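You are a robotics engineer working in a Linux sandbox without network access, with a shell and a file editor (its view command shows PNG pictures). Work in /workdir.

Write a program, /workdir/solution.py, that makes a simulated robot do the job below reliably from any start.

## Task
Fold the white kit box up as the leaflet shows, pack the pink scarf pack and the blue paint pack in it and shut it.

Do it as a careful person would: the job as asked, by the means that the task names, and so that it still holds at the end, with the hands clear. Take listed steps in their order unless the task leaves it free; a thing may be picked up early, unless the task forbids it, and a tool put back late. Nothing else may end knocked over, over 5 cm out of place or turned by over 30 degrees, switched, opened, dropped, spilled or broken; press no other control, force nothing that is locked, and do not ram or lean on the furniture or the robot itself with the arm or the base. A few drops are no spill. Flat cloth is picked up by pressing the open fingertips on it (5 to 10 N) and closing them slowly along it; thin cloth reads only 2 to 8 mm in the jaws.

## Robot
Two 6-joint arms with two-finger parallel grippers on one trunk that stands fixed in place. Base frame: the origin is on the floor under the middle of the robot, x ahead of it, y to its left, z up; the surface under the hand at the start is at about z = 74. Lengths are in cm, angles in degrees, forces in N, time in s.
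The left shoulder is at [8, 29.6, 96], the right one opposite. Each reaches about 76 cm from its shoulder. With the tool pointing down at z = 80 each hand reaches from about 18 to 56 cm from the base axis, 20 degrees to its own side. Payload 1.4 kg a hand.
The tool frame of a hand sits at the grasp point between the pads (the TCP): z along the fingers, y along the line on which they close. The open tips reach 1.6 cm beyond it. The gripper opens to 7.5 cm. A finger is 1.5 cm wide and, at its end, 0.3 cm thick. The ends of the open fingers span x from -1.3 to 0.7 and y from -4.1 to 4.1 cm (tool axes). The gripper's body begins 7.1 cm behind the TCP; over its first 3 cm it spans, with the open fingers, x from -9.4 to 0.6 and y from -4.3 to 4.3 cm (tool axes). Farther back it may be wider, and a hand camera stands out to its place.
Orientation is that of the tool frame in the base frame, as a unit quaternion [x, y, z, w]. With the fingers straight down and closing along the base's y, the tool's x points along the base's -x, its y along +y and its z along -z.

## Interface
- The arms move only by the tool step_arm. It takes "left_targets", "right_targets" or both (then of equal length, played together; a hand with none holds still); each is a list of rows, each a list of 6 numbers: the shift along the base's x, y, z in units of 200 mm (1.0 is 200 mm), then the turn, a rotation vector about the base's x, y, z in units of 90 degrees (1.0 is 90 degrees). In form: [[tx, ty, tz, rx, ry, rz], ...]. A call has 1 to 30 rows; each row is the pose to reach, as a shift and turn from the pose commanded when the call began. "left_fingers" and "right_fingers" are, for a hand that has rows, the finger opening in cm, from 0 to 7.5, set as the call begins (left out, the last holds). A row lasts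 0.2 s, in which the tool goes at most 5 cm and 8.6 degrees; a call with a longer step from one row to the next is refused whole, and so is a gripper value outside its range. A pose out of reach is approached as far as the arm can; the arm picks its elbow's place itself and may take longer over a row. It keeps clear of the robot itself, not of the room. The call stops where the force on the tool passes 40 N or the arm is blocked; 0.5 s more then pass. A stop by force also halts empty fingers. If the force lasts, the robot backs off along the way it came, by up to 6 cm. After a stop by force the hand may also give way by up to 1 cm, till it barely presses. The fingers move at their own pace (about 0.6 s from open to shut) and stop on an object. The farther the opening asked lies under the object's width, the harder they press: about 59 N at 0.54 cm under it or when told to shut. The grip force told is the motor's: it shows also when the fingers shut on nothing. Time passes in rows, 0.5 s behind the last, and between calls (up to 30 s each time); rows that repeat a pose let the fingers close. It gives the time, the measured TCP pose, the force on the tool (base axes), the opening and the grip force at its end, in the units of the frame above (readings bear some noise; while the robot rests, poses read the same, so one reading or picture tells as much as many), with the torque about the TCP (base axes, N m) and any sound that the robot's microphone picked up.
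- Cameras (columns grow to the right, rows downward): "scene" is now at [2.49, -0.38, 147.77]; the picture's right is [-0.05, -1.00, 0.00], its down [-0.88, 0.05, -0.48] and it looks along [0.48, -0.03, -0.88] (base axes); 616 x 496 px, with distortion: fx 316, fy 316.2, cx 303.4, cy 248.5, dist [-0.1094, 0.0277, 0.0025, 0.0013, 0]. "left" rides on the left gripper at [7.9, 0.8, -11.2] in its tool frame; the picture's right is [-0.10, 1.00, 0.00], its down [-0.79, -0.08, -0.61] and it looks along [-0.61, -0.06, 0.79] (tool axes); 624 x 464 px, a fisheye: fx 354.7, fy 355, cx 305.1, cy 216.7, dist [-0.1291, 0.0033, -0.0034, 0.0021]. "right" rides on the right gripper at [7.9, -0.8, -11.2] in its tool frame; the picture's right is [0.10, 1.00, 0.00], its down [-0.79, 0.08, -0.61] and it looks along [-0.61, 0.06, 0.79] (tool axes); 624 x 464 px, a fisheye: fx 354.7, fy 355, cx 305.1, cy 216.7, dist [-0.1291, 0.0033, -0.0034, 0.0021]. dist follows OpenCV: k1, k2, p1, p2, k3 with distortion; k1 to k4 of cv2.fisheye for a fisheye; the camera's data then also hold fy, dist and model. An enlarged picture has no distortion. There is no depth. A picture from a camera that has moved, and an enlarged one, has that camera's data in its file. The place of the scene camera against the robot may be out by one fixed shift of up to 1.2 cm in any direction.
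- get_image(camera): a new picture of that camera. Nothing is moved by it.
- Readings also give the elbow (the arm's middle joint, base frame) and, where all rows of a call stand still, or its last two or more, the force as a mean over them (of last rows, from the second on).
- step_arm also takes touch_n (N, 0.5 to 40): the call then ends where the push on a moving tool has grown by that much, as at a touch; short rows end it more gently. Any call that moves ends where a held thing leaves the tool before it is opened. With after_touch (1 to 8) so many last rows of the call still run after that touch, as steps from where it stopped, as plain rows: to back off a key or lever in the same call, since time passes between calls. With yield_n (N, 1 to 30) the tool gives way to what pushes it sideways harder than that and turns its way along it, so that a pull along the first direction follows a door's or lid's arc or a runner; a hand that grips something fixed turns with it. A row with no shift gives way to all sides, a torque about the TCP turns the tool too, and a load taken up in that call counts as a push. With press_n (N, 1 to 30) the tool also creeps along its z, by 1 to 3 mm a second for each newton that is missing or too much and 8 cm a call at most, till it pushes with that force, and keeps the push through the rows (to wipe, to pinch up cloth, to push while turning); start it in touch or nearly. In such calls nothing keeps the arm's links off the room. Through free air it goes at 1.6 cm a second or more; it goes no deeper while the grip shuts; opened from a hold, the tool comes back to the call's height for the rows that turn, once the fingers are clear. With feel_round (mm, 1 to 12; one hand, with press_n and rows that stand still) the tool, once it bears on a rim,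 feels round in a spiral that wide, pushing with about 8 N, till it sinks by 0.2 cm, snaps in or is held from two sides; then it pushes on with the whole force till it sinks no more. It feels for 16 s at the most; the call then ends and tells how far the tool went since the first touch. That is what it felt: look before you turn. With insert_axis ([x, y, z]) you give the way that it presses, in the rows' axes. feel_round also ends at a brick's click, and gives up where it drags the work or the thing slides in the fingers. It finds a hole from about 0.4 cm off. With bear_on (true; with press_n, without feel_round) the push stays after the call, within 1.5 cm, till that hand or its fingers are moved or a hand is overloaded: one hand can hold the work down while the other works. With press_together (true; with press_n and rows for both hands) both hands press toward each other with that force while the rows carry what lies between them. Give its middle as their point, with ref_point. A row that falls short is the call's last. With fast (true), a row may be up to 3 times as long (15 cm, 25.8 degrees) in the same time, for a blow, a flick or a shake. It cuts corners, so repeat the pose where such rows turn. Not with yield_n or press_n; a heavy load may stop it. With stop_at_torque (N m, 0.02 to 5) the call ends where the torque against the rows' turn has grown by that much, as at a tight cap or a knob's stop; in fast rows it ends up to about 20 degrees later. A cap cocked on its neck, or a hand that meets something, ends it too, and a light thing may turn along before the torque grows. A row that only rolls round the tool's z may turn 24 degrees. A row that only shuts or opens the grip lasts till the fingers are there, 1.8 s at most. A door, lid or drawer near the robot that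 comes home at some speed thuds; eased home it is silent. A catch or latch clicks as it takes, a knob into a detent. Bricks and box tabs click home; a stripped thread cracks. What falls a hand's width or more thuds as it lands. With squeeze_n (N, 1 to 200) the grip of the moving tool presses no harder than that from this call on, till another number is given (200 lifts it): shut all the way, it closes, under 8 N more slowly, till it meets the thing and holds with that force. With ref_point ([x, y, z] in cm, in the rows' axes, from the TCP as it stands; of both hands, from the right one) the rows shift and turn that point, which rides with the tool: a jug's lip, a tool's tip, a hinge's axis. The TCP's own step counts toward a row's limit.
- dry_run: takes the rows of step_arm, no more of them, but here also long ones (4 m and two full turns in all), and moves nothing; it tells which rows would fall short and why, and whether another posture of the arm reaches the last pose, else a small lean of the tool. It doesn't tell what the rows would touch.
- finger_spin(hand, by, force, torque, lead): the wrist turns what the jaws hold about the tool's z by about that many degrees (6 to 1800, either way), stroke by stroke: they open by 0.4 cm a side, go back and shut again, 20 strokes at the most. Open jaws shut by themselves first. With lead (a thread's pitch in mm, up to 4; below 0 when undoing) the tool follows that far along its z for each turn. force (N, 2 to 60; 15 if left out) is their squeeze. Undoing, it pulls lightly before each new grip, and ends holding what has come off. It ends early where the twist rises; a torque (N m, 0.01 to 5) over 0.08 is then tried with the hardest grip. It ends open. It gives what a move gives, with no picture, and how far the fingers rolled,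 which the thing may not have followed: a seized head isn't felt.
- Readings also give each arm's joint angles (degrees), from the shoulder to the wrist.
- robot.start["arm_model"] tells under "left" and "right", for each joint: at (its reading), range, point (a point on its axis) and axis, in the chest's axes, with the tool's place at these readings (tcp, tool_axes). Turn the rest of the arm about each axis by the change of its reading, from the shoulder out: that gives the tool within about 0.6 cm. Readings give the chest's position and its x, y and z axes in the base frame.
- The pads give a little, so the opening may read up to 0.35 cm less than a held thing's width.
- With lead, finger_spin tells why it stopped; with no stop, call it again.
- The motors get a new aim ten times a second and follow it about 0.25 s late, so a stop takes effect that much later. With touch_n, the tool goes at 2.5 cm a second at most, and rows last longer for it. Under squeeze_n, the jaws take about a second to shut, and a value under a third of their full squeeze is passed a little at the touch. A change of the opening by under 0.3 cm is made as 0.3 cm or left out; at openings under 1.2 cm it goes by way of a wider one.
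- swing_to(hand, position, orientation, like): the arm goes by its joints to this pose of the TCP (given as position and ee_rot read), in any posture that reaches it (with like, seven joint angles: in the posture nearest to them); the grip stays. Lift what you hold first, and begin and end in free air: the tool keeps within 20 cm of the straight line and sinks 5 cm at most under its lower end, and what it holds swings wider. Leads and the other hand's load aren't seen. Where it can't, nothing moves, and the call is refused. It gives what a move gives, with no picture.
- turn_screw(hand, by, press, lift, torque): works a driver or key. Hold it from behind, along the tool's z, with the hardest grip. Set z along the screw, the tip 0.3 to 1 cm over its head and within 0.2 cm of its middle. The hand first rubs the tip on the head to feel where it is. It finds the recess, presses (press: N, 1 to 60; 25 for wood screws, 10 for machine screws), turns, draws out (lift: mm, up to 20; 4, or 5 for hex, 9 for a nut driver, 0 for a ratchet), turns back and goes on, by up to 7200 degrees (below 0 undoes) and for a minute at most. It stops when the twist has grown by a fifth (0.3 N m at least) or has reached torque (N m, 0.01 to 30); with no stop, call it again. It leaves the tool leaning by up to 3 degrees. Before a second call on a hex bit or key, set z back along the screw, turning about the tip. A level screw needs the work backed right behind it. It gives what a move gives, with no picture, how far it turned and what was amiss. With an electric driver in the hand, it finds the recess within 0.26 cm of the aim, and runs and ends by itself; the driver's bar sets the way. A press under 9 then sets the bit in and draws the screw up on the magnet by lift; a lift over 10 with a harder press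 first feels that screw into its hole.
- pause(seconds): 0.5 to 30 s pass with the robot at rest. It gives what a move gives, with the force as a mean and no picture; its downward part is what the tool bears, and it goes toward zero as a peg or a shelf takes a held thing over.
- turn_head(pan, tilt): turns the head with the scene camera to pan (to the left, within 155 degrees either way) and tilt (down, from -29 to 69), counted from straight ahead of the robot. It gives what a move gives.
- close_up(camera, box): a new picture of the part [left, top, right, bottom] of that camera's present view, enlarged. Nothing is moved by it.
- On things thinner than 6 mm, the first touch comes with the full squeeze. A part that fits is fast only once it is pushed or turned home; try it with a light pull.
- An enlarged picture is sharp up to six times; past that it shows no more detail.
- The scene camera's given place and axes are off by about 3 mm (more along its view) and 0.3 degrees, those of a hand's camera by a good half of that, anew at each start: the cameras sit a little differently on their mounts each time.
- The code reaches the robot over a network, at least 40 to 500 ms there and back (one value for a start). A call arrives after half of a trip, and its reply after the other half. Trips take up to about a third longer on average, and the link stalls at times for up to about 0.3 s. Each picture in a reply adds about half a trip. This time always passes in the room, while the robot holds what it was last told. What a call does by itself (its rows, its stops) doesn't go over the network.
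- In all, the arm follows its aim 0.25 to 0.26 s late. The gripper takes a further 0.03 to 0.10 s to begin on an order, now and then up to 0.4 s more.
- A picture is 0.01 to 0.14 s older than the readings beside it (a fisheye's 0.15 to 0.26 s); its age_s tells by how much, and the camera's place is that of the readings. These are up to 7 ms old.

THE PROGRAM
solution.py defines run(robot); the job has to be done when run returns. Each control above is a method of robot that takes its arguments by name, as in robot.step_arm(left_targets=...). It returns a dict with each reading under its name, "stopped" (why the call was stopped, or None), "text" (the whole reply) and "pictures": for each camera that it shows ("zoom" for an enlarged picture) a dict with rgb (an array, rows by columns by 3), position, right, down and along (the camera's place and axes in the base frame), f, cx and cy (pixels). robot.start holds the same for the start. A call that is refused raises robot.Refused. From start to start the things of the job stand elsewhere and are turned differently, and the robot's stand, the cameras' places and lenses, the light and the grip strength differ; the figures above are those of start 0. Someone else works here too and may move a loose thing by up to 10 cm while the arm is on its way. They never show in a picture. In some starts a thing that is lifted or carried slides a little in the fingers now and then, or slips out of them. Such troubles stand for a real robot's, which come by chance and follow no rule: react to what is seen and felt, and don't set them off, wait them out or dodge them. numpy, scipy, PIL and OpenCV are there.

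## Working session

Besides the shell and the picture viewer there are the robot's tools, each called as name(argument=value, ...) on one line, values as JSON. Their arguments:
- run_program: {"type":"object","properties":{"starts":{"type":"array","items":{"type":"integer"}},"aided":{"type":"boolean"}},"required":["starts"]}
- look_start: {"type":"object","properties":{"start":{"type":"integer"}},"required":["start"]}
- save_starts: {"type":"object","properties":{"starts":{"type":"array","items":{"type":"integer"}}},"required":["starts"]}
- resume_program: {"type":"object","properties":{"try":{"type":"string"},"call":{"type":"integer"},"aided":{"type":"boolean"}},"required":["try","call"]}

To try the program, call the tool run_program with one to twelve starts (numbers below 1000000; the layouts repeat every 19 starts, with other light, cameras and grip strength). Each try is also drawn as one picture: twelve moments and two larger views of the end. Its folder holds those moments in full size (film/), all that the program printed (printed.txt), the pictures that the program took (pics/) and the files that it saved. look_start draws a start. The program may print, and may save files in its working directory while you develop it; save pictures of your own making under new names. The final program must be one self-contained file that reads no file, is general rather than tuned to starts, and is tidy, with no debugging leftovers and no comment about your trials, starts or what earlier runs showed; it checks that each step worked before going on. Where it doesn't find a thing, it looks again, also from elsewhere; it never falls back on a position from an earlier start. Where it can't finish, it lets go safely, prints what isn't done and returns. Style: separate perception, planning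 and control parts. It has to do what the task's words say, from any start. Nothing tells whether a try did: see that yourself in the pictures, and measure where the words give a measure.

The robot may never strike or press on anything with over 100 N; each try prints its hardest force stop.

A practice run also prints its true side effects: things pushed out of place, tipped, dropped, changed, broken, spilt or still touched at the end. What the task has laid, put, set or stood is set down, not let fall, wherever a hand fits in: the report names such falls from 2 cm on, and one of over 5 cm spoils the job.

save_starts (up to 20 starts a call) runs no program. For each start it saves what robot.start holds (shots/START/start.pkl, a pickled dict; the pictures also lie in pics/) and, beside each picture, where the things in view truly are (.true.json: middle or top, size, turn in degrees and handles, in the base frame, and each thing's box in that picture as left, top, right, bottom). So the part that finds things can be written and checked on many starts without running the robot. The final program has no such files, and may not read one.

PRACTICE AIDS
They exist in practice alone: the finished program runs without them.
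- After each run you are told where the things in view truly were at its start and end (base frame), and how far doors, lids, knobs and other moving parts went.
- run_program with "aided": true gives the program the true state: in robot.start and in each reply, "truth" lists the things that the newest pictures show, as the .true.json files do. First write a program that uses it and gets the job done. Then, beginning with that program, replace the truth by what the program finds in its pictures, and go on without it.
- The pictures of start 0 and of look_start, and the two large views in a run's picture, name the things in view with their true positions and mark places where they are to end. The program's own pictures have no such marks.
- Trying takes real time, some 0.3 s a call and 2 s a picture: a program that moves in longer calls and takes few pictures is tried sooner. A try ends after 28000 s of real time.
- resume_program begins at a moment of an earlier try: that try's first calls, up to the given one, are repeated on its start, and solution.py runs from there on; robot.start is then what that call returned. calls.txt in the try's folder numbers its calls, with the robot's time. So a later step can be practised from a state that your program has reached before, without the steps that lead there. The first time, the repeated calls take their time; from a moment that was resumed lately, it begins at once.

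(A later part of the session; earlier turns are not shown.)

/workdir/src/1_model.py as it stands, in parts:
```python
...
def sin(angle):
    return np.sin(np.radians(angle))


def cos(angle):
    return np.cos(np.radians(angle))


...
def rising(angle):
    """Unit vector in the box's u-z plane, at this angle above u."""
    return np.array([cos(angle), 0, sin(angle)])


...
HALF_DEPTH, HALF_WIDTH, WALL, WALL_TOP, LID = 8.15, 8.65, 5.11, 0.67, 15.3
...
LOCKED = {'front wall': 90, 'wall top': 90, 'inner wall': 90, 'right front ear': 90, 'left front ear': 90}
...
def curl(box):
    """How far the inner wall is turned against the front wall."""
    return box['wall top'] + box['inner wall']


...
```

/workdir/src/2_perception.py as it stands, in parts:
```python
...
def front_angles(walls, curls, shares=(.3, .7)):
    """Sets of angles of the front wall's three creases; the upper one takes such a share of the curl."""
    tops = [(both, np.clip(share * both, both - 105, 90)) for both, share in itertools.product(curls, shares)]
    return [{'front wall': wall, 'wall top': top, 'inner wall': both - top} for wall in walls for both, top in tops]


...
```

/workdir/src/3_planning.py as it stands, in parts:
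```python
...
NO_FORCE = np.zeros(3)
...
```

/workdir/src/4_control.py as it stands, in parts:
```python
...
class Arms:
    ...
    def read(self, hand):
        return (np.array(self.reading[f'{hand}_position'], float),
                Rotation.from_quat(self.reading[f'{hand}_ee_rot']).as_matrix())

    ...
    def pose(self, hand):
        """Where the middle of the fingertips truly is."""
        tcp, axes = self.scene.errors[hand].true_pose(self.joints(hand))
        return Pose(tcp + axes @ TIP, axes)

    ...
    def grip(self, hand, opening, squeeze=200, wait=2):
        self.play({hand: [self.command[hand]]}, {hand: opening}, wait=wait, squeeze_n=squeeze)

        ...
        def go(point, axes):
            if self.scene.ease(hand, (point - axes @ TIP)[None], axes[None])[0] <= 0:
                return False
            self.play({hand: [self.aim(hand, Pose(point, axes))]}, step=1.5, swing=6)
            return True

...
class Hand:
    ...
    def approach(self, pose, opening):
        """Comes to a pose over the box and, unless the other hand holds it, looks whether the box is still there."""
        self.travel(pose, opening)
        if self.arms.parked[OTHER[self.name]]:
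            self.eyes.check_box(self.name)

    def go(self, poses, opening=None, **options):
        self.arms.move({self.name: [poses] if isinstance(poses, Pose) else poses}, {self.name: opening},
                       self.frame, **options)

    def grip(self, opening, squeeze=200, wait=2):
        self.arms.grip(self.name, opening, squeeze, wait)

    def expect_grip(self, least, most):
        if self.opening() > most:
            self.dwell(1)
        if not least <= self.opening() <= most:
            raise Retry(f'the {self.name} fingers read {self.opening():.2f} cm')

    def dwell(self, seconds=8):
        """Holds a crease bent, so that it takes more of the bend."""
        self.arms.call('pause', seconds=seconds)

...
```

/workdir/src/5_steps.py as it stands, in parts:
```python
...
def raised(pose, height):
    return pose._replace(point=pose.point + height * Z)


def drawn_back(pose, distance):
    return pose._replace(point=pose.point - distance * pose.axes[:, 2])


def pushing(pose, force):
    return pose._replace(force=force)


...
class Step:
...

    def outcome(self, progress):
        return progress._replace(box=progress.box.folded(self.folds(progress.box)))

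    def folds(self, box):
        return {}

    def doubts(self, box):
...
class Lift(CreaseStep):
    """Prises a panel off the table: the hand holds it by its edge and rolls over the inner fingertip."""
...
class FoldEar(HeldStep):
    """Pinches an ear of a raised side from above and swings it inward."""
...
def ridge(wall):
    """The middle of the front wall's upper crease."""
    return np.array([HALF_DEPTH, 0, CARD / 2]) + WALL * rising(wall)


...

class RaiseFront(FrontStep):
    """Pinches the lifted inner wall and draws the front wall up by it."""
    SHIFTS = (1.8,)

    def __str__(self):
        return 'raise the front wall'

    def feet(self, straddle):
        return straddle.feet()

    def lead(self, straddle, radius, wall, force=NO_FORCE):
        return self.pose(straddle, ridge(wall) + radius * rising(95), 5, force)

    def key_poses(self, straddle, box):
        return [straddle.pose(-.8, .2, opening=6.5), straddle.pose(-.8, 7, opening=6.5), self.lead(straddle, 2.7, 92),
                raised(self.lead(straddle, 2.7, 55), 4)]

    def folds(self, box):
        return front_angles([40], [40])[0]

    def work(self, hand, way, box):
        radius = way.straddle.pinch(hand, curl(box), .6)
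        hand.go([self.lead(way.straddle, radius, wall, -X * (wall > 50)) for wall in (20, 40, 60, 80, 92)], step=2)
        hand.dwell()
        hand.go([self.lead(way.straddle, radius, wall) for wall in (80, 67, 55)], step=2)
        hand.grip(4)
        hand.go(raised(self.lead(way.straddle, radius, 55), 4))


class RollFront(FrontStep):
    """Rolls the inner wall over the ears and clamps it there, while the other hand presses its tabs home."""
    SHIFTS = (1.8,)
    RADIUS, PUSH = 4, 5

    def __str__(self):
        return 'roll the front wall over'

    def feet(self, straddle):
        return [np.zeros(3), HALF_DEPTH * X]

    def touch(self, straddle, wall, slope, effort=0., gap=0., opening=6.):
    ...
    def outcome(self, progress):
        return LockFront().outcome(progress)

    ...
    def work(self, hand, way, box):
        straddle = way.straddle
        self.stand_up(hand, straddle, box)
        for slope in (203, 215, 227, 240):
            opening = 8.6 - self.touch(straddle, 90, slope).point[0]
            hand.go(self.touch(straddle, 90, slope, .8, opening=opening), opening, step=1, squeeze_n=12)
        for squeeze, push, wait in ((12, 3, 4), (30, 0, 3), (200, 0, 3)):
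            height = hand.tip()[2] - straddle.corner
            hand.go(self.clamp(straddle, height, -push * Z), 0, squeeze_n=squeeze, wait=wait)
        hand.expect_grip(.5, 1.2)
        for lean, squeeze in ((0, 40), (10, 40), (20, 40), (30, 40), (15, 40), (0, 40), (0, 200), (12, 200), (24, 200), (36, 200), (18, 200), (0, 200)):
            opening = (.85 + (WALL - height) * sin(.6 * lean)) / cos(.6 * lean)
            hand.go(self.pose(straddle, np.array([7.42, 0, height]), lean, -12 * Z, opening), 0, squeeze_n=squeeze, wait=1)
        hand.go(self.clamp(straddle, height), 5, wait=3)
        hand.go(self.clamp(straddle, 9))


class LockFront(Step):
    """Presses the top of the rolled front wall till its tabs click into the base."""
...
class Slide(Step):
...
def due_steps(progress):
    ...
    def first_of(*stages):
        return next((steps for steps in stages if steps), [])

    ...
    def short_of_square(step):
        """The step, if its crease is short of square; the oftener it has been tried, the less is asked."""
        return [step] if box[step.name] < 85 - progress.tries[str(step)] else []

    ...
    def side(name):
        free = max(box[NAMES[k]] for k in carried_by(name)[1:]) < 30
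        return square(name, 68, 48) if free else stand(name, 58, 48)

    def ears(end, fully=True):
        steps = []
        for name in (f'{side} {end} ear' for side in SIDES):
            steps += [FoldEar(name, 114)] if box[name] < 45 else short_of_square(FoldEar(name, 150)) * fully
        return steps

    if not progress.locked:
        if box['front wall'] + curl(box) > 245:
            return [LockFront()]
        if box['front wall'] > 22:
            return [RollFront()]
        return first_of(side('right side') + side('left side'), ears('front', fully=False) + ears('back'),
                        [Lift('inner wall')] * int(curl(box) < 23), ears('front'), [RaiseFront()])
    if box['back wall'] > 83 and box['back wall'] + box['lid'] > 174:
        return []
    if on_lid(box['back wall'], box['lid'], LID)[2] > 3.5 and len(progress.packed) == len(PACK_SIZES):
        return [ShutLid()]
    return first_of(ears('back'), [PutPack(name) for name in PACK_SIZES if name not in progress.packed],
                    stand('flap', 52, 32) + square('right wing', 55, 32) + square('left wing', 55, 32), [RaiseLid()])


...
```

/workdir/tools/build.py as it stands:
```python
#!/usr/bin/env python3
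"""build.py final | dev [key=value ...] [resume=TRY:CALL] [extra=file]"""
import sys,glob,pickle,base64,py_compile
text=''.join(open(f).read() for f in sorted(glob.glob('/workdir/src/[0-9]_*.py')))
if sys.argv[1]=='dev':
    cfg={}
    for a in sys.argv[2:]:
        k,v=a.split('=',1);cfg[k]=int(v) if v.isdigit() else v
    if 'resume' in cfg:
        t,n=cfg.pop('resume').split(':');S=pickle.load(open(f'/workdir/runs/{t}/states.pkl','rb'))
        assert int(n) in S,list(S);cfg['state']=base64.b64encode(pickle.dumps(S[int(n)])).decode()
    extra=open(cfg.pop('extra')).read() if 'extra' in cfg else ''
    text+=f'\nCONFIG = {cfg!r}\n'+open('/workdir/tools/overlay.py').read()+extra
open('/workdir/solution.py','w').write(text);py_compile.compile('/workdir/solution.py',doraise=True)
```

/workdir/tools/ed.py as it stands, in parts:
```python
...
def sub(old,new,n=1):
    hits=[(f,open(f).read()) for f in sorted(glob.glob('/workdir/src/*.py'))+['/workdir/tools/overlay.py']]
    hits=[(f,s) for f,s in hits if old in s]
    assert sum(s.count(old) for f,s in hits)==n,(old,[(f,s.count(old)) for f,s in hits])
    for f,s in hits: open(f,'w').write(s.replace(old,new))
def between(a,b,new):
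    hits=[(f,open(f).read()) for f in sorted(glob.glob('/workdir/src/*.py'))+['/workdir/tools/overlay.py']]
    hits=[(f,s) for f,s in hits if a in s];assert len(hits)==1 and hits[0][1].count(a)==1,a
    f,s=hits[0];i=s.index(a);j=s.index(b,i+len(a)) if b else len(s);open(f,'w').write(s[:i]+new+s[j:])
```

```bash
cd /workdir; cat src/3_planning.py; ls runs; python3 tools/lg.py 070 250 400
```

```text
# ===================================================================================== planning

NO_FORCE = np.zeros(3)
# A pose puts the tool's point `at` on `point`; `force` is what the hand is to exert there.
Pose = namedtuple('Pose', 'point axes force at', defaults=(NO_FORCE, TIP))
PARK = {hand: Pose(np.array([28, 38. * sign, 98]), down(0, 10), at=np.zeros(3)) for hand, sign in SIGN.items()}
GOOD, FAIR = 8, 3.5        # ease of a pose: degrees to a joint's end, or eighths of a cm to an obstacle


def in_world(frame, pose):
    return Pose(frame.world(pose.point), frame.axes @ pose.axes, frame.axes @ pose.force, pose.at)


def stacked(poses):
    """TCP places and axes of a list of poses."""
    return np.array([pose.point - pose.axes @ pose.at for pose in poses]), np.array([pose.axes for pose in poses])


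class Way:
    """One way of doing a step: a hand, its key poses in the box frame and the points that must lie on the table."""

    def __init__(self, hand, poses, cost=0., feet=(), opening=7.5, **settings):
        self.hand, self.poses, self.cost, self.opening = hand, poses, cost, opening
        self.feet = np.reshape(feet, (-1, 3))
        self.helpers = []
        vars(self).update(settings)

    def resembles(self, other):
        these, those = self.poses[-1], other.poses[-1]
        return self.hand == other.hand and norm(these.point - those.point) < 2 and abs(these.axes - those.axes).max() < .2


class Scene:
    """What is known of the table, the things on it and the arms' errors."""

    def __init__(self):
        self.table = self.box = self.leaflet = self.carried = None
        self.packs, self.packed = {}, {}           # still loose; packed, and given in the box's frame
        self.locked = False                        # the front wall's tabs have clicked home
        self.errors = {hand: ArmError(hand) for hand in SIGN}
        self.failures = []                         # steps and ways that have failed with the box in its present place

    def loose_points(self, but=None):
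        return np.concatenate([np.zeros((0, 3))] + [pack.rim() for name, pack in self.packs.items() if name != but])

    def joints(self, hand, tcp, axes):
        """Roughly the joint readings at these true poses."""
        return inverse(hand, tcp - self.errors[hand].shift, axes) - self.errors[hand].offset

    def ease(self, hand, tcp, axes, forces=NO_FORCE):
        """How far poses are from the joints' ends, the trunk, the table, the leaflet and being too soft."""
        q = self.joints(hand, tcp, axes)
        ease = np.array(joint_margin(q))
        within = ease > 0
        chain = forward(hand, q[within])
        centres = cover(chain)
        gap = fixture_gap(chain, centres)
        if self.leaflet:
            centres = centres + (tcp[within] - chain.tcp)[:, None]
            gap = np.minimum(gap, (self.leaflet.gap(centres) - COVER_RADII).min(-1))
        ease[within] = np.minimum(ease[within], 8 * gap)
        if forces.any():
            ease[within] = np.minimum(ease[within], GOOD + 2 + MOST_LAG - give(hand, q[within], forces[within])[1])
        return ease

    def rate(self, ways, places):
        """The ease of each way (columns) with the box at each place (rows of x, y, yaw)."""
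        origins, turned = np.c_[places[:, :2], np.full(len(places), TABLE)], rot(Z, places[:, 2])
        ratings = np.full((len(places), len(ways)), 30.)
        for column, way in enumerate(ways):
            if len(way.feet):
                ratings[:, column] = np.minimum(30, -8 * outside(self.table, placed(origins, turned, way.feet)).max(1))
        for hand, key in itertools.product(SIGN, range(max((len(way.poses) for way in ways), default=0))):
            columns = np.flatnonzero([way.hand == hand and key < len(way.poses) for way in ways])
            rows, picks = np.nonzero(ratings[:, columns] > 0)
            if len(rows):
                poses = [ways[column].poses[key] for column in columns]
                (tcp, axes), forces = stacked(poses), np.array([pose.force for pose in poses])
                ease = self.ease(hand, origins[rows] + dot(turned[rows], tcp[picks, None]), turned[rows] @ axes[picks],
                                 dot(turned[rows], forces[picks, None]))
                ratings[rows, columns[picks]] = np.minimum(ratings[rows, columns[picks]], ease)
        return ratings

    def way_balls(self, ways, box):
        """The arm's balls at each key pose of these ways of one hand."""
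        tcp, axes = stacked([pose for way in ways for pose in way.poses])
        q = self.errors[ways[0].hand].joints_for(box.world(tcp), box.axes @ axes)
        return balls(forward(ways[0].hand, q.reshape(len(ways), -1, 6)))

    def ranked(self, ways, box, least):
        """The ways that are easy enough with the box there, best first."""
        ease = self.rate(ways, np.array([[box.x, box.y, box.yaw]]))[0]
        for way, value in zip(ways, ease):
            way.ease = value
        return sorted((way for way in ways if way.ease >= least),
                      key=lambda way: way.cost - 2 * min(way.ease, 12) - .4 * min(way.ease, 25))

    def promising(self, step, ways, box):
        """Makes the ways dearer that have failed once with the box there, and drops those that have failed twice."""
        failed = [way for name, way in self.failures if name == str(step) and box is self.box]
        faults = [sum(map(way.resembles, failed)) for way in ways]
        for way, count in zip(ways, faults):
            way.cost += 6 * count
        return [way for way, count in zip(ways, faults) if count < 2]

    def choose(self, step, box, least):
        """The best way of doing a step with the box there, with the other hand's parts in it; None if there is none."""
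        loose, roles = self.loose_points(step.pack), {}

        def helper(way, batches, keys):
            taken = self.way_balls([way], box)[:, keys]
            for batch, wanted in batches:
                apart = np.flatnonzero(arm_gap(wanted, taken).min(1) > 1.5 + least / 8)
                if len(apart):
                    return batch[apart[0]]
            return None

        def batched(ways):
            ways = self.ranked(ways, box, least)[:900]
            return [(ways[k:k + 60], self.way_balls(ways[k:k + 60], box)) for k in range(0, len(ways), 60)]

        for way in self.ranked(self.promising(step, step.ways(self, box), box), box, least)[:20]:
            tcp, axes = stacked([in_world(box, pose) for pose in way.poses])
            if hand_gap(tcp + axes @ TIP, axes, way.opening, loose).min() < .6:
                continue
            other = OTHER[way.hand]
            if other not in roles:
                roles[other] = [(batched(ways), keys) for ways, keys in step.roles(self, box, other)]
            way.helpers = [helper(way, *role) for role in roles[other]]
            if all(way.helpers):
                return way
        return None

    def room(self, box, places):
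        """How far the box at these places keeps from the leaflet, the packs, the trunk and the table's border."""
        origins, turned = np.c_[places[:, :2], np.full(len(places), TABLE)], rot(Z, places[:, 2])
        rim = placed(origins, turned, box.local(box.rim()[::2]))
        middle = placed(origins, turned, np.array([[-6., 0, 0], [2, 0, 0]]))
        gaps = [-outside(self.table, middle).max(1) - 3, np.hypot(rim[..., 0], rim[..., 1]).min(1) - 13,
                np.maximum(rim[..., 0] - CHEST_FRONT, TABLE + 1.2 - rim[..., 2] + 2).min(1)]
        if self.leaflet:
            gaps.append(self.leaflet.gap(rim).min(1))
        for pack in self.packs.values():
            beside = abs(pack.local(rim)[..., :2]) - pack.size[:2] / 2
            gaps.append(np.minimum(beside.max(-1).min(1), norm((origins - pack.origin)[:, :2]) - 12))
        return np.min(gaps, 0)

    def open_places(self, box):
        """Places to which the box can be slid in a straight line."""
        here = np.array([box.x, box.y, box.yaw])
        grid = np.array(list(itertools.product(range(24, 58, 2), range(-24, 26, 2), range(-60, 61, 6))), float)
        grid[:, 2] += box.yaw
        allowed = min(self.room(box, here[None])[0] - .2, .7)
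        for share, least in ((1, 1.5), (.5, allowed), (.25, allowed), (.75, allowed), (.1, allowed)):
            parts = np.array_split(here + (grid - here) * share, len(grid) // 500 + 1)
            grid = grid[np.concatenate([self.room(box, part) for part in parts]) > least]
        return grid

    def better_place(self, agenda, slide, least):
        """A place for the box that allows the first of these (step, box) pairs and as many more as can be."""
        box = self.box
        places, here = self.open_places(box), np.array([box.x, box.y, box.yaw])
        grips = self.ranked(slide.ways(self, box), box, least)
        places = places[norm((places - here) * [1, 1, .3]) > 3]
        places = places[self.rate(grips, places).max(1, initial=0) >= least]
        merit, count = np.zeros(len(places)), np.zeros(len(places))
        alive = np.arange(len(places))
        for number, (step, state) in enumerate(agenda):
            ways = step.ways(self, state)
            ease = self.rate(ways, places[alive])
            value = np.where(ease >= least + 1, np.minimum(ease, 20) - [way.cost / 2 for way in ways], -99)
            value = value.max(1, initial=-99)
            alive, value = alive[value > -99], value[value > -99]
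            merit[alive] += value
            count[alive] = number + 1
            if not len(alive):
                break
        effort = .15 * norm((places - here) * [1, 1, .3])
        order = np.argsort(effort - 100 * count - merit / np.maximum(count, 1))
        tried = []
        for place in places[order[count[order] > 0]]:
            if len(tried) < 30 and all(norm((place - other) * [1, 1, .3]) > 2.5 for other in tried):
                tried.append(place)
                way = slide.way_to(self, grips, place, least)
                if way and self.choose(agenda[0][0], box.at(*place), least):
                    return way
        return None

    def route(self, hand, start, goal, opening, other, load=None):
        """Joint angles along a clear path between two postures, and the least room on it."""
        count = int(np.clip(abs(goal - start).max() / 6, 3, 60))
        share = np.linspace(0, 1, count + 1)[1:, None]
        tcp, axes = forward(hand, start + (goal - start) * share)[:2]
        bows = np.array(list(itertools.product((0, 5, 10, -5), SIGN[hand] * np.array([0, 8, 16]), (0, 3, 7, 13))))
        tcp = tcp + bows[:, None] * np.sin(np.pi * share) ** .7
        q = inverse(hand, tcp, np.broadcast_to(axes, tcp.shape + (3,)))
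        chain = forward(hand, q)
        true_tcp, true_axes = forward(hand, q + self.errors[hand].offset)[:2]
        true_tcp = true_tcp + self.errors[hand].shift
        tips, centres = true_tcp + true_axes @ TIP, cover(chain)
        gaps = [joint_margin(q) / 4 + .5, fixture_gap(chain, centres) + .5, arm_gap(balls(chain), other) - 1,
                tips[..., 2] - TABLE - 1]
        if self.leaflet:
            gaps.append((self.leaflet.gap(centres + (true_tcp - chain.tcp)[..., None, :]) - COVER_RADII).min(-1) + .5)
        if self.box:
            things = np.r_[self.box.rim(1.), self.loose_points(load and load.name)]
            gaps.append(hand_gap(tips, true_axes, opening, things) + .5)
            if load and len(things):
                beside = norm((things - tips[..., None, :])[..., :2]) - load.size[0] / 2 - 3
                gaps.append(np.maximum(beside, tips[..., None, 2] - things[:, 2] - .2).min(-1) + 1)
        room = np.nan_to_num(np.min(gaps, 0), nan=-9)
        wanted = np.minimum(3, 1.2 + 12 * np.minimum(share, 1 - share)[:, 0])
        best = (np.minimum(room - wanted, 0)[:, :-1].min(1) - .01 * abs(bows).sum(1)).argmax()
        return q[best], room[best, :-1].min()

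    def viewpoints(self, hand, camera, count):
        """Varied poses from which a hand's camera (its place and axis in the tool frame) sees much of the blank."""
        random = np.random.default_rng(0)
        tips = random.uniform([22, -30, TABLE + 9], [62, 28, TABLE + 17], (3000, 3))
        bearings = atan(*(tips - shoulder(hand))[:, 1::-1].T)
        angles = random.uniform([-20, -50, -100], [45, 50, 100], (3000, 3))
        axes = down(bearings, angles[:, 0], angles[:, 1]) @ rot(Z, angles[:, 2])
        tcp = tips - axes @ TIP
        rays = unit(self.box.world(RIM[RIM_CUT][::3]) - (tcp + axes @ camera[0])[:, None])
        seen = (dot(rays, (axes @ camera[1])[:, None]) > cos(42)).mean(1)
        usable = (self.ease(hand, tcp, axes) > 14) & (seen > .3)
        if self.leaflet:
            usable &= self.leaflet.gap(placed(tcp, axes, HAND_COVER)).min(1) > 7
        tips, axes, q, seen = tips[usable], axes[usable], inverse(hand, tcp, axes)[usable], seen[usable]
        if len(q) < count:
            return []
        features = q * [2, 2, 1.5, 1, 1, .5]
        chosen = [int(seen.argmax())]
        while len(chosen) < count:
            chosen.append(int((norm(features[:, None] - features[chosen]).min(1) * np.sqrt(seen)).argmax()))
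        tour = chosen[:1]
        while len(tour) < count:
            tour.append(min(set(chosen) - set(tour), key=lambda k: abs(q[k] - q[tour[-1]]).max()))
        return [Pose(tips[k], axes[k]) for k in tour]
002_start13
003_start13
004_start13
005_start13
006_start13
007_start13
008_start13
009_start13
010_start13
011_start13
012_start13
013_start13
014_start13
014_start16
015_start13
016_start13
017_start13
018_start13
019_start13
020_start13
021_start13
022_start13
022_start16
023_start16
024_start16
025_start16
026_start16
027_start16
028_start16
029_start16
030_start16
031_start16
032_start16
033_start16
034_start16
035_start16
036_start16
037_start16
038_start16
039_start16
040_start16
041_start16
042_start16
043_start16
044_start16
045_start16
046_start16
047_start16
048_start16
049_start16
050_start16
051_start16
052_start16
053_start16
054_start16
055_start16
056_start16
057_start16
058_start16
059_start16
060_start16
061_start16
062_start16
063_start13
063_start16
064_start16
065_start16
066_start13
066_start16
067_start16
068_start16
069_start16
070_start16
071_start16
072_start16
073_start16
074_start16
== 070_start16
=> @(36 4 62) LBE=89
259 slide box L e23 c0 to=(40.0 6.0 61.7) grip=(0.0 8.8 2.9) w=3.5 => @(40 6 61)
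269 R back ear in L e30 c12 f1 p0 l40 | hold (-26 -6) e22 c2 => RBE=61
286 crease R back ear L e30 c0 f1 p0 l0 | hold (-26 -6) e21 c2 => RBE=88
302 lift inner wall L e17 c5 f1 p5 => WT=8 IW=17/10
314 crease R front ear L e30 c0 f1 p0 l0 | hold (-26 -6) e29 c2 => IW=17/10 RFE=88
330 crease L front ear L e30 c7 f-1 p15 l0 | hold (-26 -6) e30 c2 => IW=17/10 LFE=88
346 raise front wall L e24 c0 f1 p0 | hold (-3 -2) e30 c9 !STOP[356] the held thing left the tool; t => @(39 5 62) FW=11/14 WT=36/10 IW=16/38
367 raise front wall L e24 c0 f1 p0 | hold (-3 -2) e30 c9 !reach[row 6: the arm would meet the other] !! out of reach => @(37 1 63) FW=13 WT=15/10 IW=35/38 LFE=77
387 crease L front ear L e30 c7 f-1 p15 l0 | hold (-16 -6) e30 c2 !reach[row 13: the arm would meet the oth] !! out of reach
```

```bash
cd /workdir; python3 tools/lg.py 070 t 302; python3 tools/lg.py 070 t 346; cat tools/overlay.py
```

```text
[302] 164s > lift the inner wall left e17 c5 flip=1 pitch=5 at=(13.9 1.8) 
 [303] l (12.1 2.0 7.3)(19.5 1.9 7.3) F (-2 8 0) box (0.1 0.2 0.2) 0 
 [305] l (12.1 1.7 1.5)(19.4 1.7 1.4) F (0 -2 2) box (0.1 0.2 0.2) 0 
 [306] l (12.1 1.7 0.4)(19.5 1.6 0.4) F (1 -0 1) box (0.1 0.2 0.2) 0 
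 [307] l (11.9 1.9 -0.1)(19.3 1.9 -0.3) F (2 -2 16) box (0.1 0.2 0.2) 0 
 [308] l (12.3 1.9 -0.1)(18.7 1.9 -0.3) F (3 1 15) box (0.4 0.2 0.2) -1 
 [309] l (12.5 1.8 -0.1)(15.6 1.8 3.2) F (0 -2 9) box (-0.1 0.2 0.2) 0 IW=10 WT=8
 [310] l (12.2 2.0 0.4)(14.0 1.9 2.3) F (1 -0 -0) box (-0.2 0.1 0.2) 0 
 [311] l (12.1 1.8 0.5)(17.0 1.8 6.0) F (-1 -1 -1) box (-0.2 0.1 0.2) 0 
 [312] l (11.0 1.8 7.3)(18.4 1.7 7.2) F (-2 9 0) box (-0.2 0.1 0.2) 0 
 [313] l (19.3 23.3 22.4)(25.8 26.8 22.4) F (-1 1 -3) box (-0.2 0.1 0.2) 0 
[314] 171s =: at (39.4 5.7 61.6) err (0.0 -0.2 -0.4) WT=7/8 IW=17/10
[346] 215s > raise the front wall left e24 c0 flip=1 pitch=0 at=(13.3 1.8) | hold (-3 -2) e30 c9
 [347] r (-2.8 -2.0 8.4)w0.00 F (-1 0 2) box (0.2 0.2 0.2) -0 
 [349] r (-2.8 -2.0 0.3)w0.00 F (-3 1 3) box (0.2 0.2 0.1) -0 
 [350] r (-3.0 -1.8 0.1)w0.00 F (2 -1 12) box (0.2 0.2 0.1) -0 
 [351] l (12.3 2.0 7.1)(18.9 1.9 7.1) F (-2 6 1) box (0.2 0.2 0.1) -0 
 [352] l (12.3 1.7 1.6)(18.9 1.7 1.5) F (1 1 1) box (0.2 0.2 0.1) -0 
 [353] l (12.3 1.8 0.3)(18.9 1.7 0.2) F (2 -1 0) box (0.2 0.2 0.1) -0 
 [354] l (12.3 1.9 -0.0)(18.9 1.8 -0.2) F (0 3 7) box (0.2 0.2 0.1) -0 
 [355] l (13.6 1.8 0.0)(18.1 1.8 -0.0) F (1 2 10) box (0.2 0.2 0.1) -0 IW=15 WT=6
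 [356] STOP stopped in row 2 (left hand): the held thing left the tool; the comman
 [356] l (15.3 1.6 3.2)w0.21 F (-1 3 10) box (1.4 -0.2 0.2) 1 IW=71 WT=17
 [357] l (14.7 1.5 3.2)w0.21 F (2 0 11) box (1.4 -0.2 0.2) 1 IW=75
 [358] l (11.0 1.8 6.2)w0.21 F (7 6 -0) box (-0.6 -0.1 0.2) 2 FW=29 IW=54 WT=19
 [360] l (11.9 1.6 5.5)w0.21 F (-0 -1 2) box (-0.8 -0.2 0.2) 1 FW=22 IW=58
 [361] l (9.8 1.8 5.0)(13.8 1.8 5.5) F (0 0 1) box (-0.9 -0.1 0.2) 1 FW=18 IW=45 WT=12
 [362] l (9.7 2.1 8.7)(13.7 2.1 9.1) F (0 0 -2) box (-0.9 -0.1 0.2) 1 FW=14 IW=38 WT=10
 [363] l (22.3 24.4 19.8)(25.8 26.3 19.9) F (3 -4 3) box (-0.9 -0.1 0.2) 1 
 [365] r (2.8 -3.4 12.4)w0.00 F (-0 -0 -1) box (-0.9 -0.1 0.2) 1 
 [366] r (-37.9 -12.6 26.9)w0.00 F (1 -3 3) box (-0.9 -0.1 0.2) 1 
[367] 241s =: at (39.2 4.6 62.3) err (0.0 -0.2 0.3) FW=11/14 WT=36/10 IW=16/38


# ---- development overlay
import pickle, time, traceback, base64
np.set_printoptions(precision=2, suppress=True, linewidth=200)
LOG = []
def log(*a):
    LOG.append(' '.join(str(x) for x in a))
    open('log.txt', 'a').write(LOG[-1] + '\n')
TRUE = {}
def tname(n): return n.replace('white kit box ', '').replace('lid flap', 'flap').replace('lid wing', 'wing')
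def short(n): return ''.join(w[0] for w in n.split()).upper()
def fmt(x, n=1): return '(' + ' '.join(f'{v:.{n}f}' for v in x) + ')'
def note(reply):
    for t in reply.get('truth') or []:
        TRUE[tname(t['name'])] = dict(t, call=DEV['n'])
DEV = dict(n=0, t=time.time(), old={}, job=None, trace=False)
_call = Arms.call
def call(self, control, **k):
    r = _call(self, control, **k); DEV['n'] += 1; note(r)
    if r.get('stopped'): log(f"   [{DEV['n']}] STOP", r['stopped'][:70])
    for l in r['text'].splitlines():
        if l.startswith('heard') or 'out of reach' in l: log(f"   [{DEV['n']}] !!", l[:100])
    if control in ('step_arm', 'swing_to') and DEV['trace'] and self.scene.box:
        for h in SIGN:
            if h + '_targets' in k and len(k[h + '_targets']) < 20 or k.get('hand') == h:
                b = self.scene.box; p = self.pose(h); q = self.joints(h); qc = inverse(h, *DEV['cmd'][h]) if 'cmd' in DEV else q
                w = self.opening(h); t = [b.local(p.point + s * w / 2 * p.axes[:, 1]) for s in (-1, 1)]
                A = {n: v['now'] for n, v in sorted(TRUE.items()) if 'now' in v}
                ch = {n: v for n, v in A.items() if abs(v - DEV['old'].get(n, 0)) > 1.5}; DEV['old'].update(ch)
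                tb = TRUE.get('white kit box')
                log(f"      [{DEV['n']}] {h[0]}", fmt(t[0]) + fmt(t[1]) if w > .6 else fmt((t[0] + t[1]) / 2) + f'w{w:.2f}',
                    'F', fmt(np.array(r[h + '_contact_force']) @ b.axes, 0),
                    'box ' + fmt(b.local(np.array(tb['centre']))) + f" {wrap(tb['yaw'] - 90 - b.yaw):.0f}" if tb else '',
                    ' '.join(f'{short(n)}={v:.0f}' for n, v in ch.items()))
    return r
Arms.call = call
def report(job, tag):
    b = job.scene.box; tb = TRUE.get('white kit box'); s = f"[{DEV['n']}] {time.time() - DEV['t']:.0f}s {tag}: at {fmt([b.x, b.y, b.yaw])}"
    if tb: s += f" err {fmt([b.x - tb['centre'][0], b.y - tb['centre'][1], wrap(b.yaw + 90 - tb['yaw'])])}"
    for n in NAMES[1:]:
        t = TRUE.get(n, {}).get('now'); key = 'rep' + n; old = DEV.get(key, (0, 0))
        if abs(b[n] - old[0]) > 2.5 or t is not None and (abs(t - old[1]) > 2.5 or abs(t - b[n]) > 6 and TRUE[n]['call'] > DEV['n'] - 2):
            s += f" {short(n)}={b[n]:.0f}" + (f"/{t:.0f}" if t is not None else ''); DEV[key] = (b[n], t or 0)
    log(s)
def dump(job):
    s = job.scene; P = lambda p: (p.x, p.y, p.yaw)
    return dict(n=DEV['n'], box=(*P(s.box), s.box.angles), table=s.table, leaflet=s.leaflet and P(s.leaflet), locked=s.locked,
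                packs={n: (*P(p), p.floor) for n, p in s.packs.items()}, packed={n: (*P(p), p.floor) for n, p in s.packed.items()},
                errors={h: vars(e) for h, e in s.errors.items()}, correction=job.eyes.correction, white=job.eyes.white,
                heard=job.arms.heard, tries=dict(job.tries), true=dict(TRUE))
def restore(job, d):
    s = job.scene; s.box = Box(*d['box']); s.table = d['table']; s.leaflet = d['leaflet'] and Leaflet(*d['leaflet']); s.locked = d['locked']
    s.packs = {n: Pack(n, *v) for n, v in d['packs'].items()}; s.packed = {n: Pack(n, *v) for n, v in d['packed'].items()}
    for h in SIGN: vars(s.errors[h]).update(d['errors'][h])
    job.eyes.correction, job.eyes.white, job.arms.heard = d['correction'], d['white'], d['heard']
    job.arms.parked = dict.fromkeys(SIGN, True); DEV['n'] = d['n']; TRUE.update(d['true'])
STATES = {}
def save(job):
    STATES[DEV['n']] = pickle.loads(pickle.dumps(dump(job))); pickle.dump(STATES, open('states.pkl', 'wb'))
_attempt = Job.attempt
def attempt(self, step, way):
    save(self)
    if CONFIG.get('stop') and CONFIG['stop'] in str(step) or sum(self.tries.values()) > CONFIG.get('steps', 999): raise Trouble('dev stop')
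    s = getattr(way, 'straddle', None)
    info = {k: v for k, v in vars(way).items() if k in ('flip', 'pitch', 'lead', 'v', 'grasp')}
    if s: info = dict(flip=s.flip, pitch=s.pitch, at=fmt(s.origin[:2]))
    if hasattr(way, 'path'): info = dict(to=fmt(way.path[-1]), grip=fmt(way.poses[0].point), w=way.opening)
    h = (way.helpers or [None])[0]
    log(f"[{DEV['n']}] {time.time() - DEV['t']:.0f}s > {step} {way.hand} e{way.ease:.0f} c{way.cost:.0f}", ' '.join(f'{k}={v}' for k, v in info.items()),
        (f"| {vars(h.fork)}" if hasattr(h, 'fork') else f"| hold {fmt(h.poses[0].point[:2], 0)}") + f' e{h.ease:.0f} c{h.cost:.0f}' + ''.join(f' press {fmt(g.poses[0].point[:2])} z{fmt(g.poses[0].axes[:, 2])} x{fmt(g.poses[0].axes[:, 0])} e{g.ease:.0f} c{g.cost:.0f}' for g in way.helpers[1:]) if h else '')
    DEV['trace'] = True
    try: _attempt(self, step, way)
    finally: DEV['trace'] = False
    report(self, '   =')
    if CONFIG.get('cheat'):
        s = self.scene
        s.box = s.box.folded({n: TRUE[n]['now'] for n in NAMES[1:] if n in TRUE and not (s.locked and n in LOCKED)})
Job.attempt = attempt
LOOKS = []
_look = Eyes.look
def look(self, box, doubts=()):
    zoom, views = self.zoom, []
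    self.zoom = lambda *a, **k: views.append(zoom(*a, **k)) or views[-1]
    try: _look(self, box, doubts)
    finally:
        del self.zoom
        b = self.scene.box
        LOOKS.append(dict(n=DEV['n'], hashes=[int(v.picture['rgb'].sum()) for v in views], before=(box.x, box.y, box.yaw, box.angles), doubts=doubts,
                          after=(b.x, b.y, b.yaw, b.angles), true=dict(TRUE), arms=views[-1].arms, correction=self.correction,
                          white=self.white['scene'], locked=self.scene.locked))
        pickle.dump(LOOKS, open('looks.pkl', 'wb'))
Eyes.look = look
_prepare = Job.prepare
def prepare(self):
    DEV['job'] = self
    if CONFIG.get('state'):
        restore(self, pickle.loads(base64.b64decode(CONFIG['state']))); self.eyes.whole()
        if CONFIG.get('look'): self.eyes.look(self.scene.box)
    else: _prepare(self)
    report(self, 'prepared'); s = self.scene
    for n, p in [('leaflet', s.leaflet)] + list(s.packs.items()):
        t = next((v for k, v in TRUE.items() if n in k), None)
        log('  ', n, p and fmt([p.x, p.y, p.yaw]), t and (t.get('centre'), t.get('yaw')))
Job.prepare = prepare
_fit_arm = fit_arm
def fit_arm(hand, sightings):
    e, m = _fit_arm(hand, sightings)
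    if len(sightings) > 7: log('   cal', hand, len(sightings), 'misfit', fmt(m), 'off', fmt(e.offset), 'shift', fmt(e.shift, 2))
    return e, m
def print(*a): log('   PRINT', *a)
_run = run
def run(robot):
    import builtins
    note(robot.start)
    try: _run(robot)
    except Exception: log(traceback.format_exc()[-1200:])
    if DEV['job'] and DEV['job'].scene.box: save(DEV['job'])
    builtins.print('\n'.join(l[:200] for l in LOG if not l.startswith('      '))[-CONFIG.get('tail', 600):])
```

```bash
cd /workdir; cp -r src /tmp/src_074; cat > /tmp/e.py <<'EOF'
exec(open('/workdir/tools/ed.py').read())
between('class RaiseFront(FrontStep):','class RollFront(FrontStep):','''class RaiseFront(FrontStep):
    """Sweeps the front wall up by its far edge, takes it by the strip that will be its top and bends it there."""
    SHIFTS = (1.8,)
    OPENING = 3.

    def __str__(self):
        return 'raise the front wall'

    def feet(self, straddle):
        return straddle.feet()

    def sweep(self, straddle, wall, bend, depth, force=NO_FORCE, gap=0.):
        """The outer finger behind the far edge, reaching so deep past it."""
        lean = np.interp(wall + bend, (40, 88), (-22, 0))
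        edge = ridge(wall) + straddle.length * rising(wall + bend) + gap * X
        return self.pose(straddle, edge - depth * rising(90 + lean), lean, force, -self.OPENING)

    def pinched(self, straddle, wall, roll, push=0.):
        return self.pose(straddle, ridge(wall) + .25 * rising(90 + roll), roll, -push * Z)

    def key_poses(self, straddle, box):
        return [self.sweep(straddle, 0, 0, 0), raised(self.sweep(straddle, 0, 0, 0, gap=.9), 5), self.sweep(straddle, 55, 0, 1.2),
                self.pinched(straddle, 88, 0), self.pinched(straddle, 8, 15, 4), drawn_back(self.pinched(straddle, 45, 15), 6)]

    def folds(self, box):
        return front_angles([28], [60])[0]

    def work(self, hand, way, box):
        straddle, start, bend = way.straddle, box['front wall'], curl(box)
        depth = min(1.2, ridge(start)[2] + straddle.length * sin(start + bend))
        beside = self.sweep(straddle, start, bend, depth, gap=.9)
        hand.approach(raised(beside, 5), self.OPENING)
        hand.go(raised(beside, 1), step=2.5)
        hand.go(beside, step=.5, wait=1)
        if depth < .6:
            hand.go(pushing(beside, -3 * Z), step=1)
            hand.go(self.sweep(straddle, start, bend, depth, -4 * X - 2 * Z), step=.7, wait=1)
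        for wall in np.linspace(start, 88, 10)[1:]:
          hand.go([self.sweep(straddle, wall, bend * (88 - wall) / 88, np.interp(wall, (20, 55, 88), (depth, 1.2, 5.25)),
                            -np.interp(wall, (15, 55), (4, 0)) * rising(wall))], step=1.2)
        hand.go(self.pinched(straddle, 88, 0), 0, squeeze_n=50, wait=6)
        hand.expect_grip(.1, .6)
        for wall, roll, push in ((70, 5, 1), (50, 10, 2), (30, 15, 3), (8, 15, 4)):
            hand.go([self.pinched(straddle, wall, roll, push)], step=1.2)
        hand.dwell(4)
        hand.go([self.pinched(straddle, wall, 15) for wall in (25, 45)], step=1.5)
        hand.grip(4.5)
        hand.go(drawn_back(self.pinched(straddle, 45, 15), 6))


''')
sub('''        for lean, squeeze in ((0, 40), (10, 40), (20, 40), (30, 40), (15, 40), (0, 40), (0, 200), (12, 200), (24, 200), (36, 200), (18, 200), (0, 200)):
            opening = (.85 + (WALL - height) * sin(.6 * lean)) / cos(.6 * lean)
            hand.go(self.pose(straddle, np.array([7.42, 0, height]), lean, -12 * Z, opening), 0, squeeze_n=squeeze, wait=1)
''','')
sub('''    def outcome(self, progress):
        return LockFront().outcome(progress)
''','''    def folds(self, box):
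        return LOCKED
''')
sub('''        if box['front wall'] > 22:
            return [RollFront()]
        return first_of(side('right side') + side('left side'), ears('front', fully=False) + ears('back'),
                        [Lift('inner wall')] * int(curl(box) < 23), ears('front'), [RaiseFront()])''','''        if box['front wall'] + curl(box) > 66:
            return [RollFront()]
        return first_of(side('right side') + side('left side'), ears('front') + ears('back'), [RaiseFront()])''')
sub('''    def ears(end, fully=True):''','''    def ears(end):''')
sub("short_of_square(FoldEar(name, 150)) * fully","short_of_square(FoldEar(name, 150))")
EOF
python3 /tmp/e.py; cat tools/ed.py; grep -n "def front_angles" -A8 src/2_perception.py; python3 tools/build.py dev resume=070_start16:302 tail=10 steps=5
```

```text
import glob
def sub(old,new,n=1):
    hits=[(f,open(f).read()) for f in sorted(glob.glob('/workdir/src/*.py'))+['/workdir/tools/overlay.py']]
    hits=[(f,s) for f,s in hits if old in s]
    assert sum(s.count(old) for f,s in hits)==n,(old,[(f,s.count(old)) for f,s in hits])
    for f,s in hits: open(f,'w').write(s.replace(old,new))
def between(a,b,new):
    hits=[(f,open(f).read()) for f in sorted(glob.glob('/workdir/src/*.py'))+['/workdir/tools/overlay.py']]
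    hits=[(f,s) for f,s in hits if a in s];assert len(hits)==1 and hits[0][1].count(a)==1,a
    f,s=hits[0];i=s.index(a);j=s.index(b,i+len(a)) if b else len(s);open(f,'w').write(s[:i]+new+s[j:])
230:def front_angles(walls, curls, shares=(.3, .7)):
231-    """Sets of angles of the front wall's three creases; the upper one takes such a share of the curl."""
232-    tops = [(both, np.clip(share * both, both - 105, 90)) for both, share in itertools.product(curls, shares)]
233-    return [{'front wall': wall, 'wall top': top, 'inner wall': both - top} for wall in walls for both, top in tops]
234-
235-
236-def scan_creases(view, box, candidates, margin=0.):
237-    """The box with the best supported of these sets of angles, if that beats its own by the margin."""
238-    panels = sorted({k for name in candidates[0] for k in carried_by(name)})
```

resume_program(try="070_start16", call=302, aided=true)

```text
start 16: the program ran to its end; ended at 769 s after 115 calls; force stops 0; side effects: none; picture: runs/075_start16/film.png
truly, at the start (base frame, cm): white kit box middle [40.0, -0.3, 74.1], turned 141.0 degrees; pink scarf pack middle [65.1, -1.8, 75.0], turned 87.0 degrees; white kit box inside top [39.9, -0.4, 74.3], turned 141.0 degrees; blue paint pack middle [65.9, 16.3, 74.9], turned -165.0 degrees; white kit box back wall middle [33.3, -8.7, 74.1], turned to -0.0 degrees (shut 90.0, open 0.0); white kit box right front ear middle [38.0, 15.1, 74.1], turned to -0.0 degrees (shut 90.0, open 0.0); white kit box lid middle [26.9, -16.6, 74.1], turned to 0.0 degrees (shut 90.0, open 0.0); white kit box right back ear middle [24.6, -1.6, 74.1], turned to 0.0 degrees (shut 90.0, open 0.0); white kit box right side middle [31.2, 6.7, 74.1], turned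 to 0.0 degrees (shut 90.0, open 0.0); white kit box left back ear middle [42.0, -15.7, 74.1], turned to 0.0 degrees (shut 90.0, open 0.0); white kit box right lid wing middle [18.7, -10.5, 74.1], turned to 0.0 degrees (shut 90.0, open 0.0); white kit box left lid wing middle [34.6, -23.3, 74.1], turned to 0.0 degrees (shut 90.0, open 0.0); white kit box front wall middle [46.7, 8.0, 74.1], turned to -0.0 degrees (shut 90.0, open 0.0); white kit box wall top middle [48.5, 10.3, 74.1], turned to -0.0 degrees (shut 90.0, open 0.0); white kit box inner wall middle [50.3, 12.5, 74.1], turned to -0.0 degrees (shut 90.0, open 0.0); white kit box lid flap middle [20.8, -24.2, 74.1], turned to 0.0 degrees (shut 90.0, open 0.0)
truly, at the end (base frame, cm): white kit box middle [39.5, 6.2, 74.1], turned 152.0 degrees; pink scarf pack middle [65.1, -1.8, 75.0], turned 87.0 degrees; white kit box inside top [39.5, 6.0, 74.3], turned 152.0 degrees; blue paint pack middle [65.9, 16.3, 74.9], turned -165.0 degrees; kit box leaflet middle [49.0, -30.0, 87.3], turned -132.0 degrees; white kit box lid flap middle [24.9, -20.8, 74.2], turned to 0.6 degrees (shut 90.0, open 0.0); white kit box right front ear middle [38.1, 16.0, 76.9], turned to 87.1 degrees (shut 90.0, open 0.0); white kit box left lid wing middle [38.3, -17.4, 74.2], turned to 0.2 degrees (shut 90.0, open 0.0); white kit box inner wall middle [46.5, 19.0, 77.8], turned to 4.7 degrees (shut 90.0, open 0.0); white kit box lid middle [29.6, -12.2, 74.2], turned to -0.1 degrees (shut 90.0, open 0.0); white kit box right side middle [31.7, 10.4, 76.7], turned to 85.0 degrees (shut 90.0, open 0.0); white kit box wall top middle [45.9, 17.9, 75.3], turned to 50.5 degrees (shut 90.0, open 0.0); white kit box front wall middle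 [44.6, 15.6, 74.6], turned to 9.4 degrees (shut 90.0, open 0.0); white kit box right lid wing middle [20.5, -7.7, 74.2], turned to 0.5 degrees (shut 90.0, open 0.0); white kit box left front ear middle [48.4, 10.3, 76.8], turned to 88.3 degrees (shut 90.0, open 0.0); white kit box right back ear middle [30.5, 2.1, 76.9], turned to 88.1 degrees (shut 90.0, open 0.0)
truly, parts that move: white kit box back wall turns from 90 (shut) to 0 (open) degrees: -0 at the start, -4.7 to 1.9 on the way, 0 at the end; white kit box right front ear turns from 90 (shut) to 0 (open) degrees: -0 at the start, -8.5 to 149.3 on the way, 87.1 at the end; white kit box lid turns from 90 (shut) to 0 (open) degrees: 0 at the start, -0.1 to 2.7 on the way, -0.1 at the end; white kit box right back ear turns from 90 (shut) to 0 (open) degrees: 0 at the start, -8.4 to 148.8 on the way, 88.1 at the end; white kit box right side turns from 90 (shut) to 0 (open) degrees: 0 at the start, 0 to 90 on the way, 85 at the end; white kit box left back ear turns from 90 (shut) to 0 (open) degrees: 0 at the start, -27.9 to 149.8 on the way, 88.7 at the end; white kit box right lid wing turns from 90 (shut) to 0 (open) degrees: 0 at the start, 0 to 0.8 on the way, 0.5 at the end; white kit box left lid wing turns from 90 (shut) to 0 (open) degrees: 0 at the start, 0 to 0.2 on the way, 0.2 at the end
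e right wi
```

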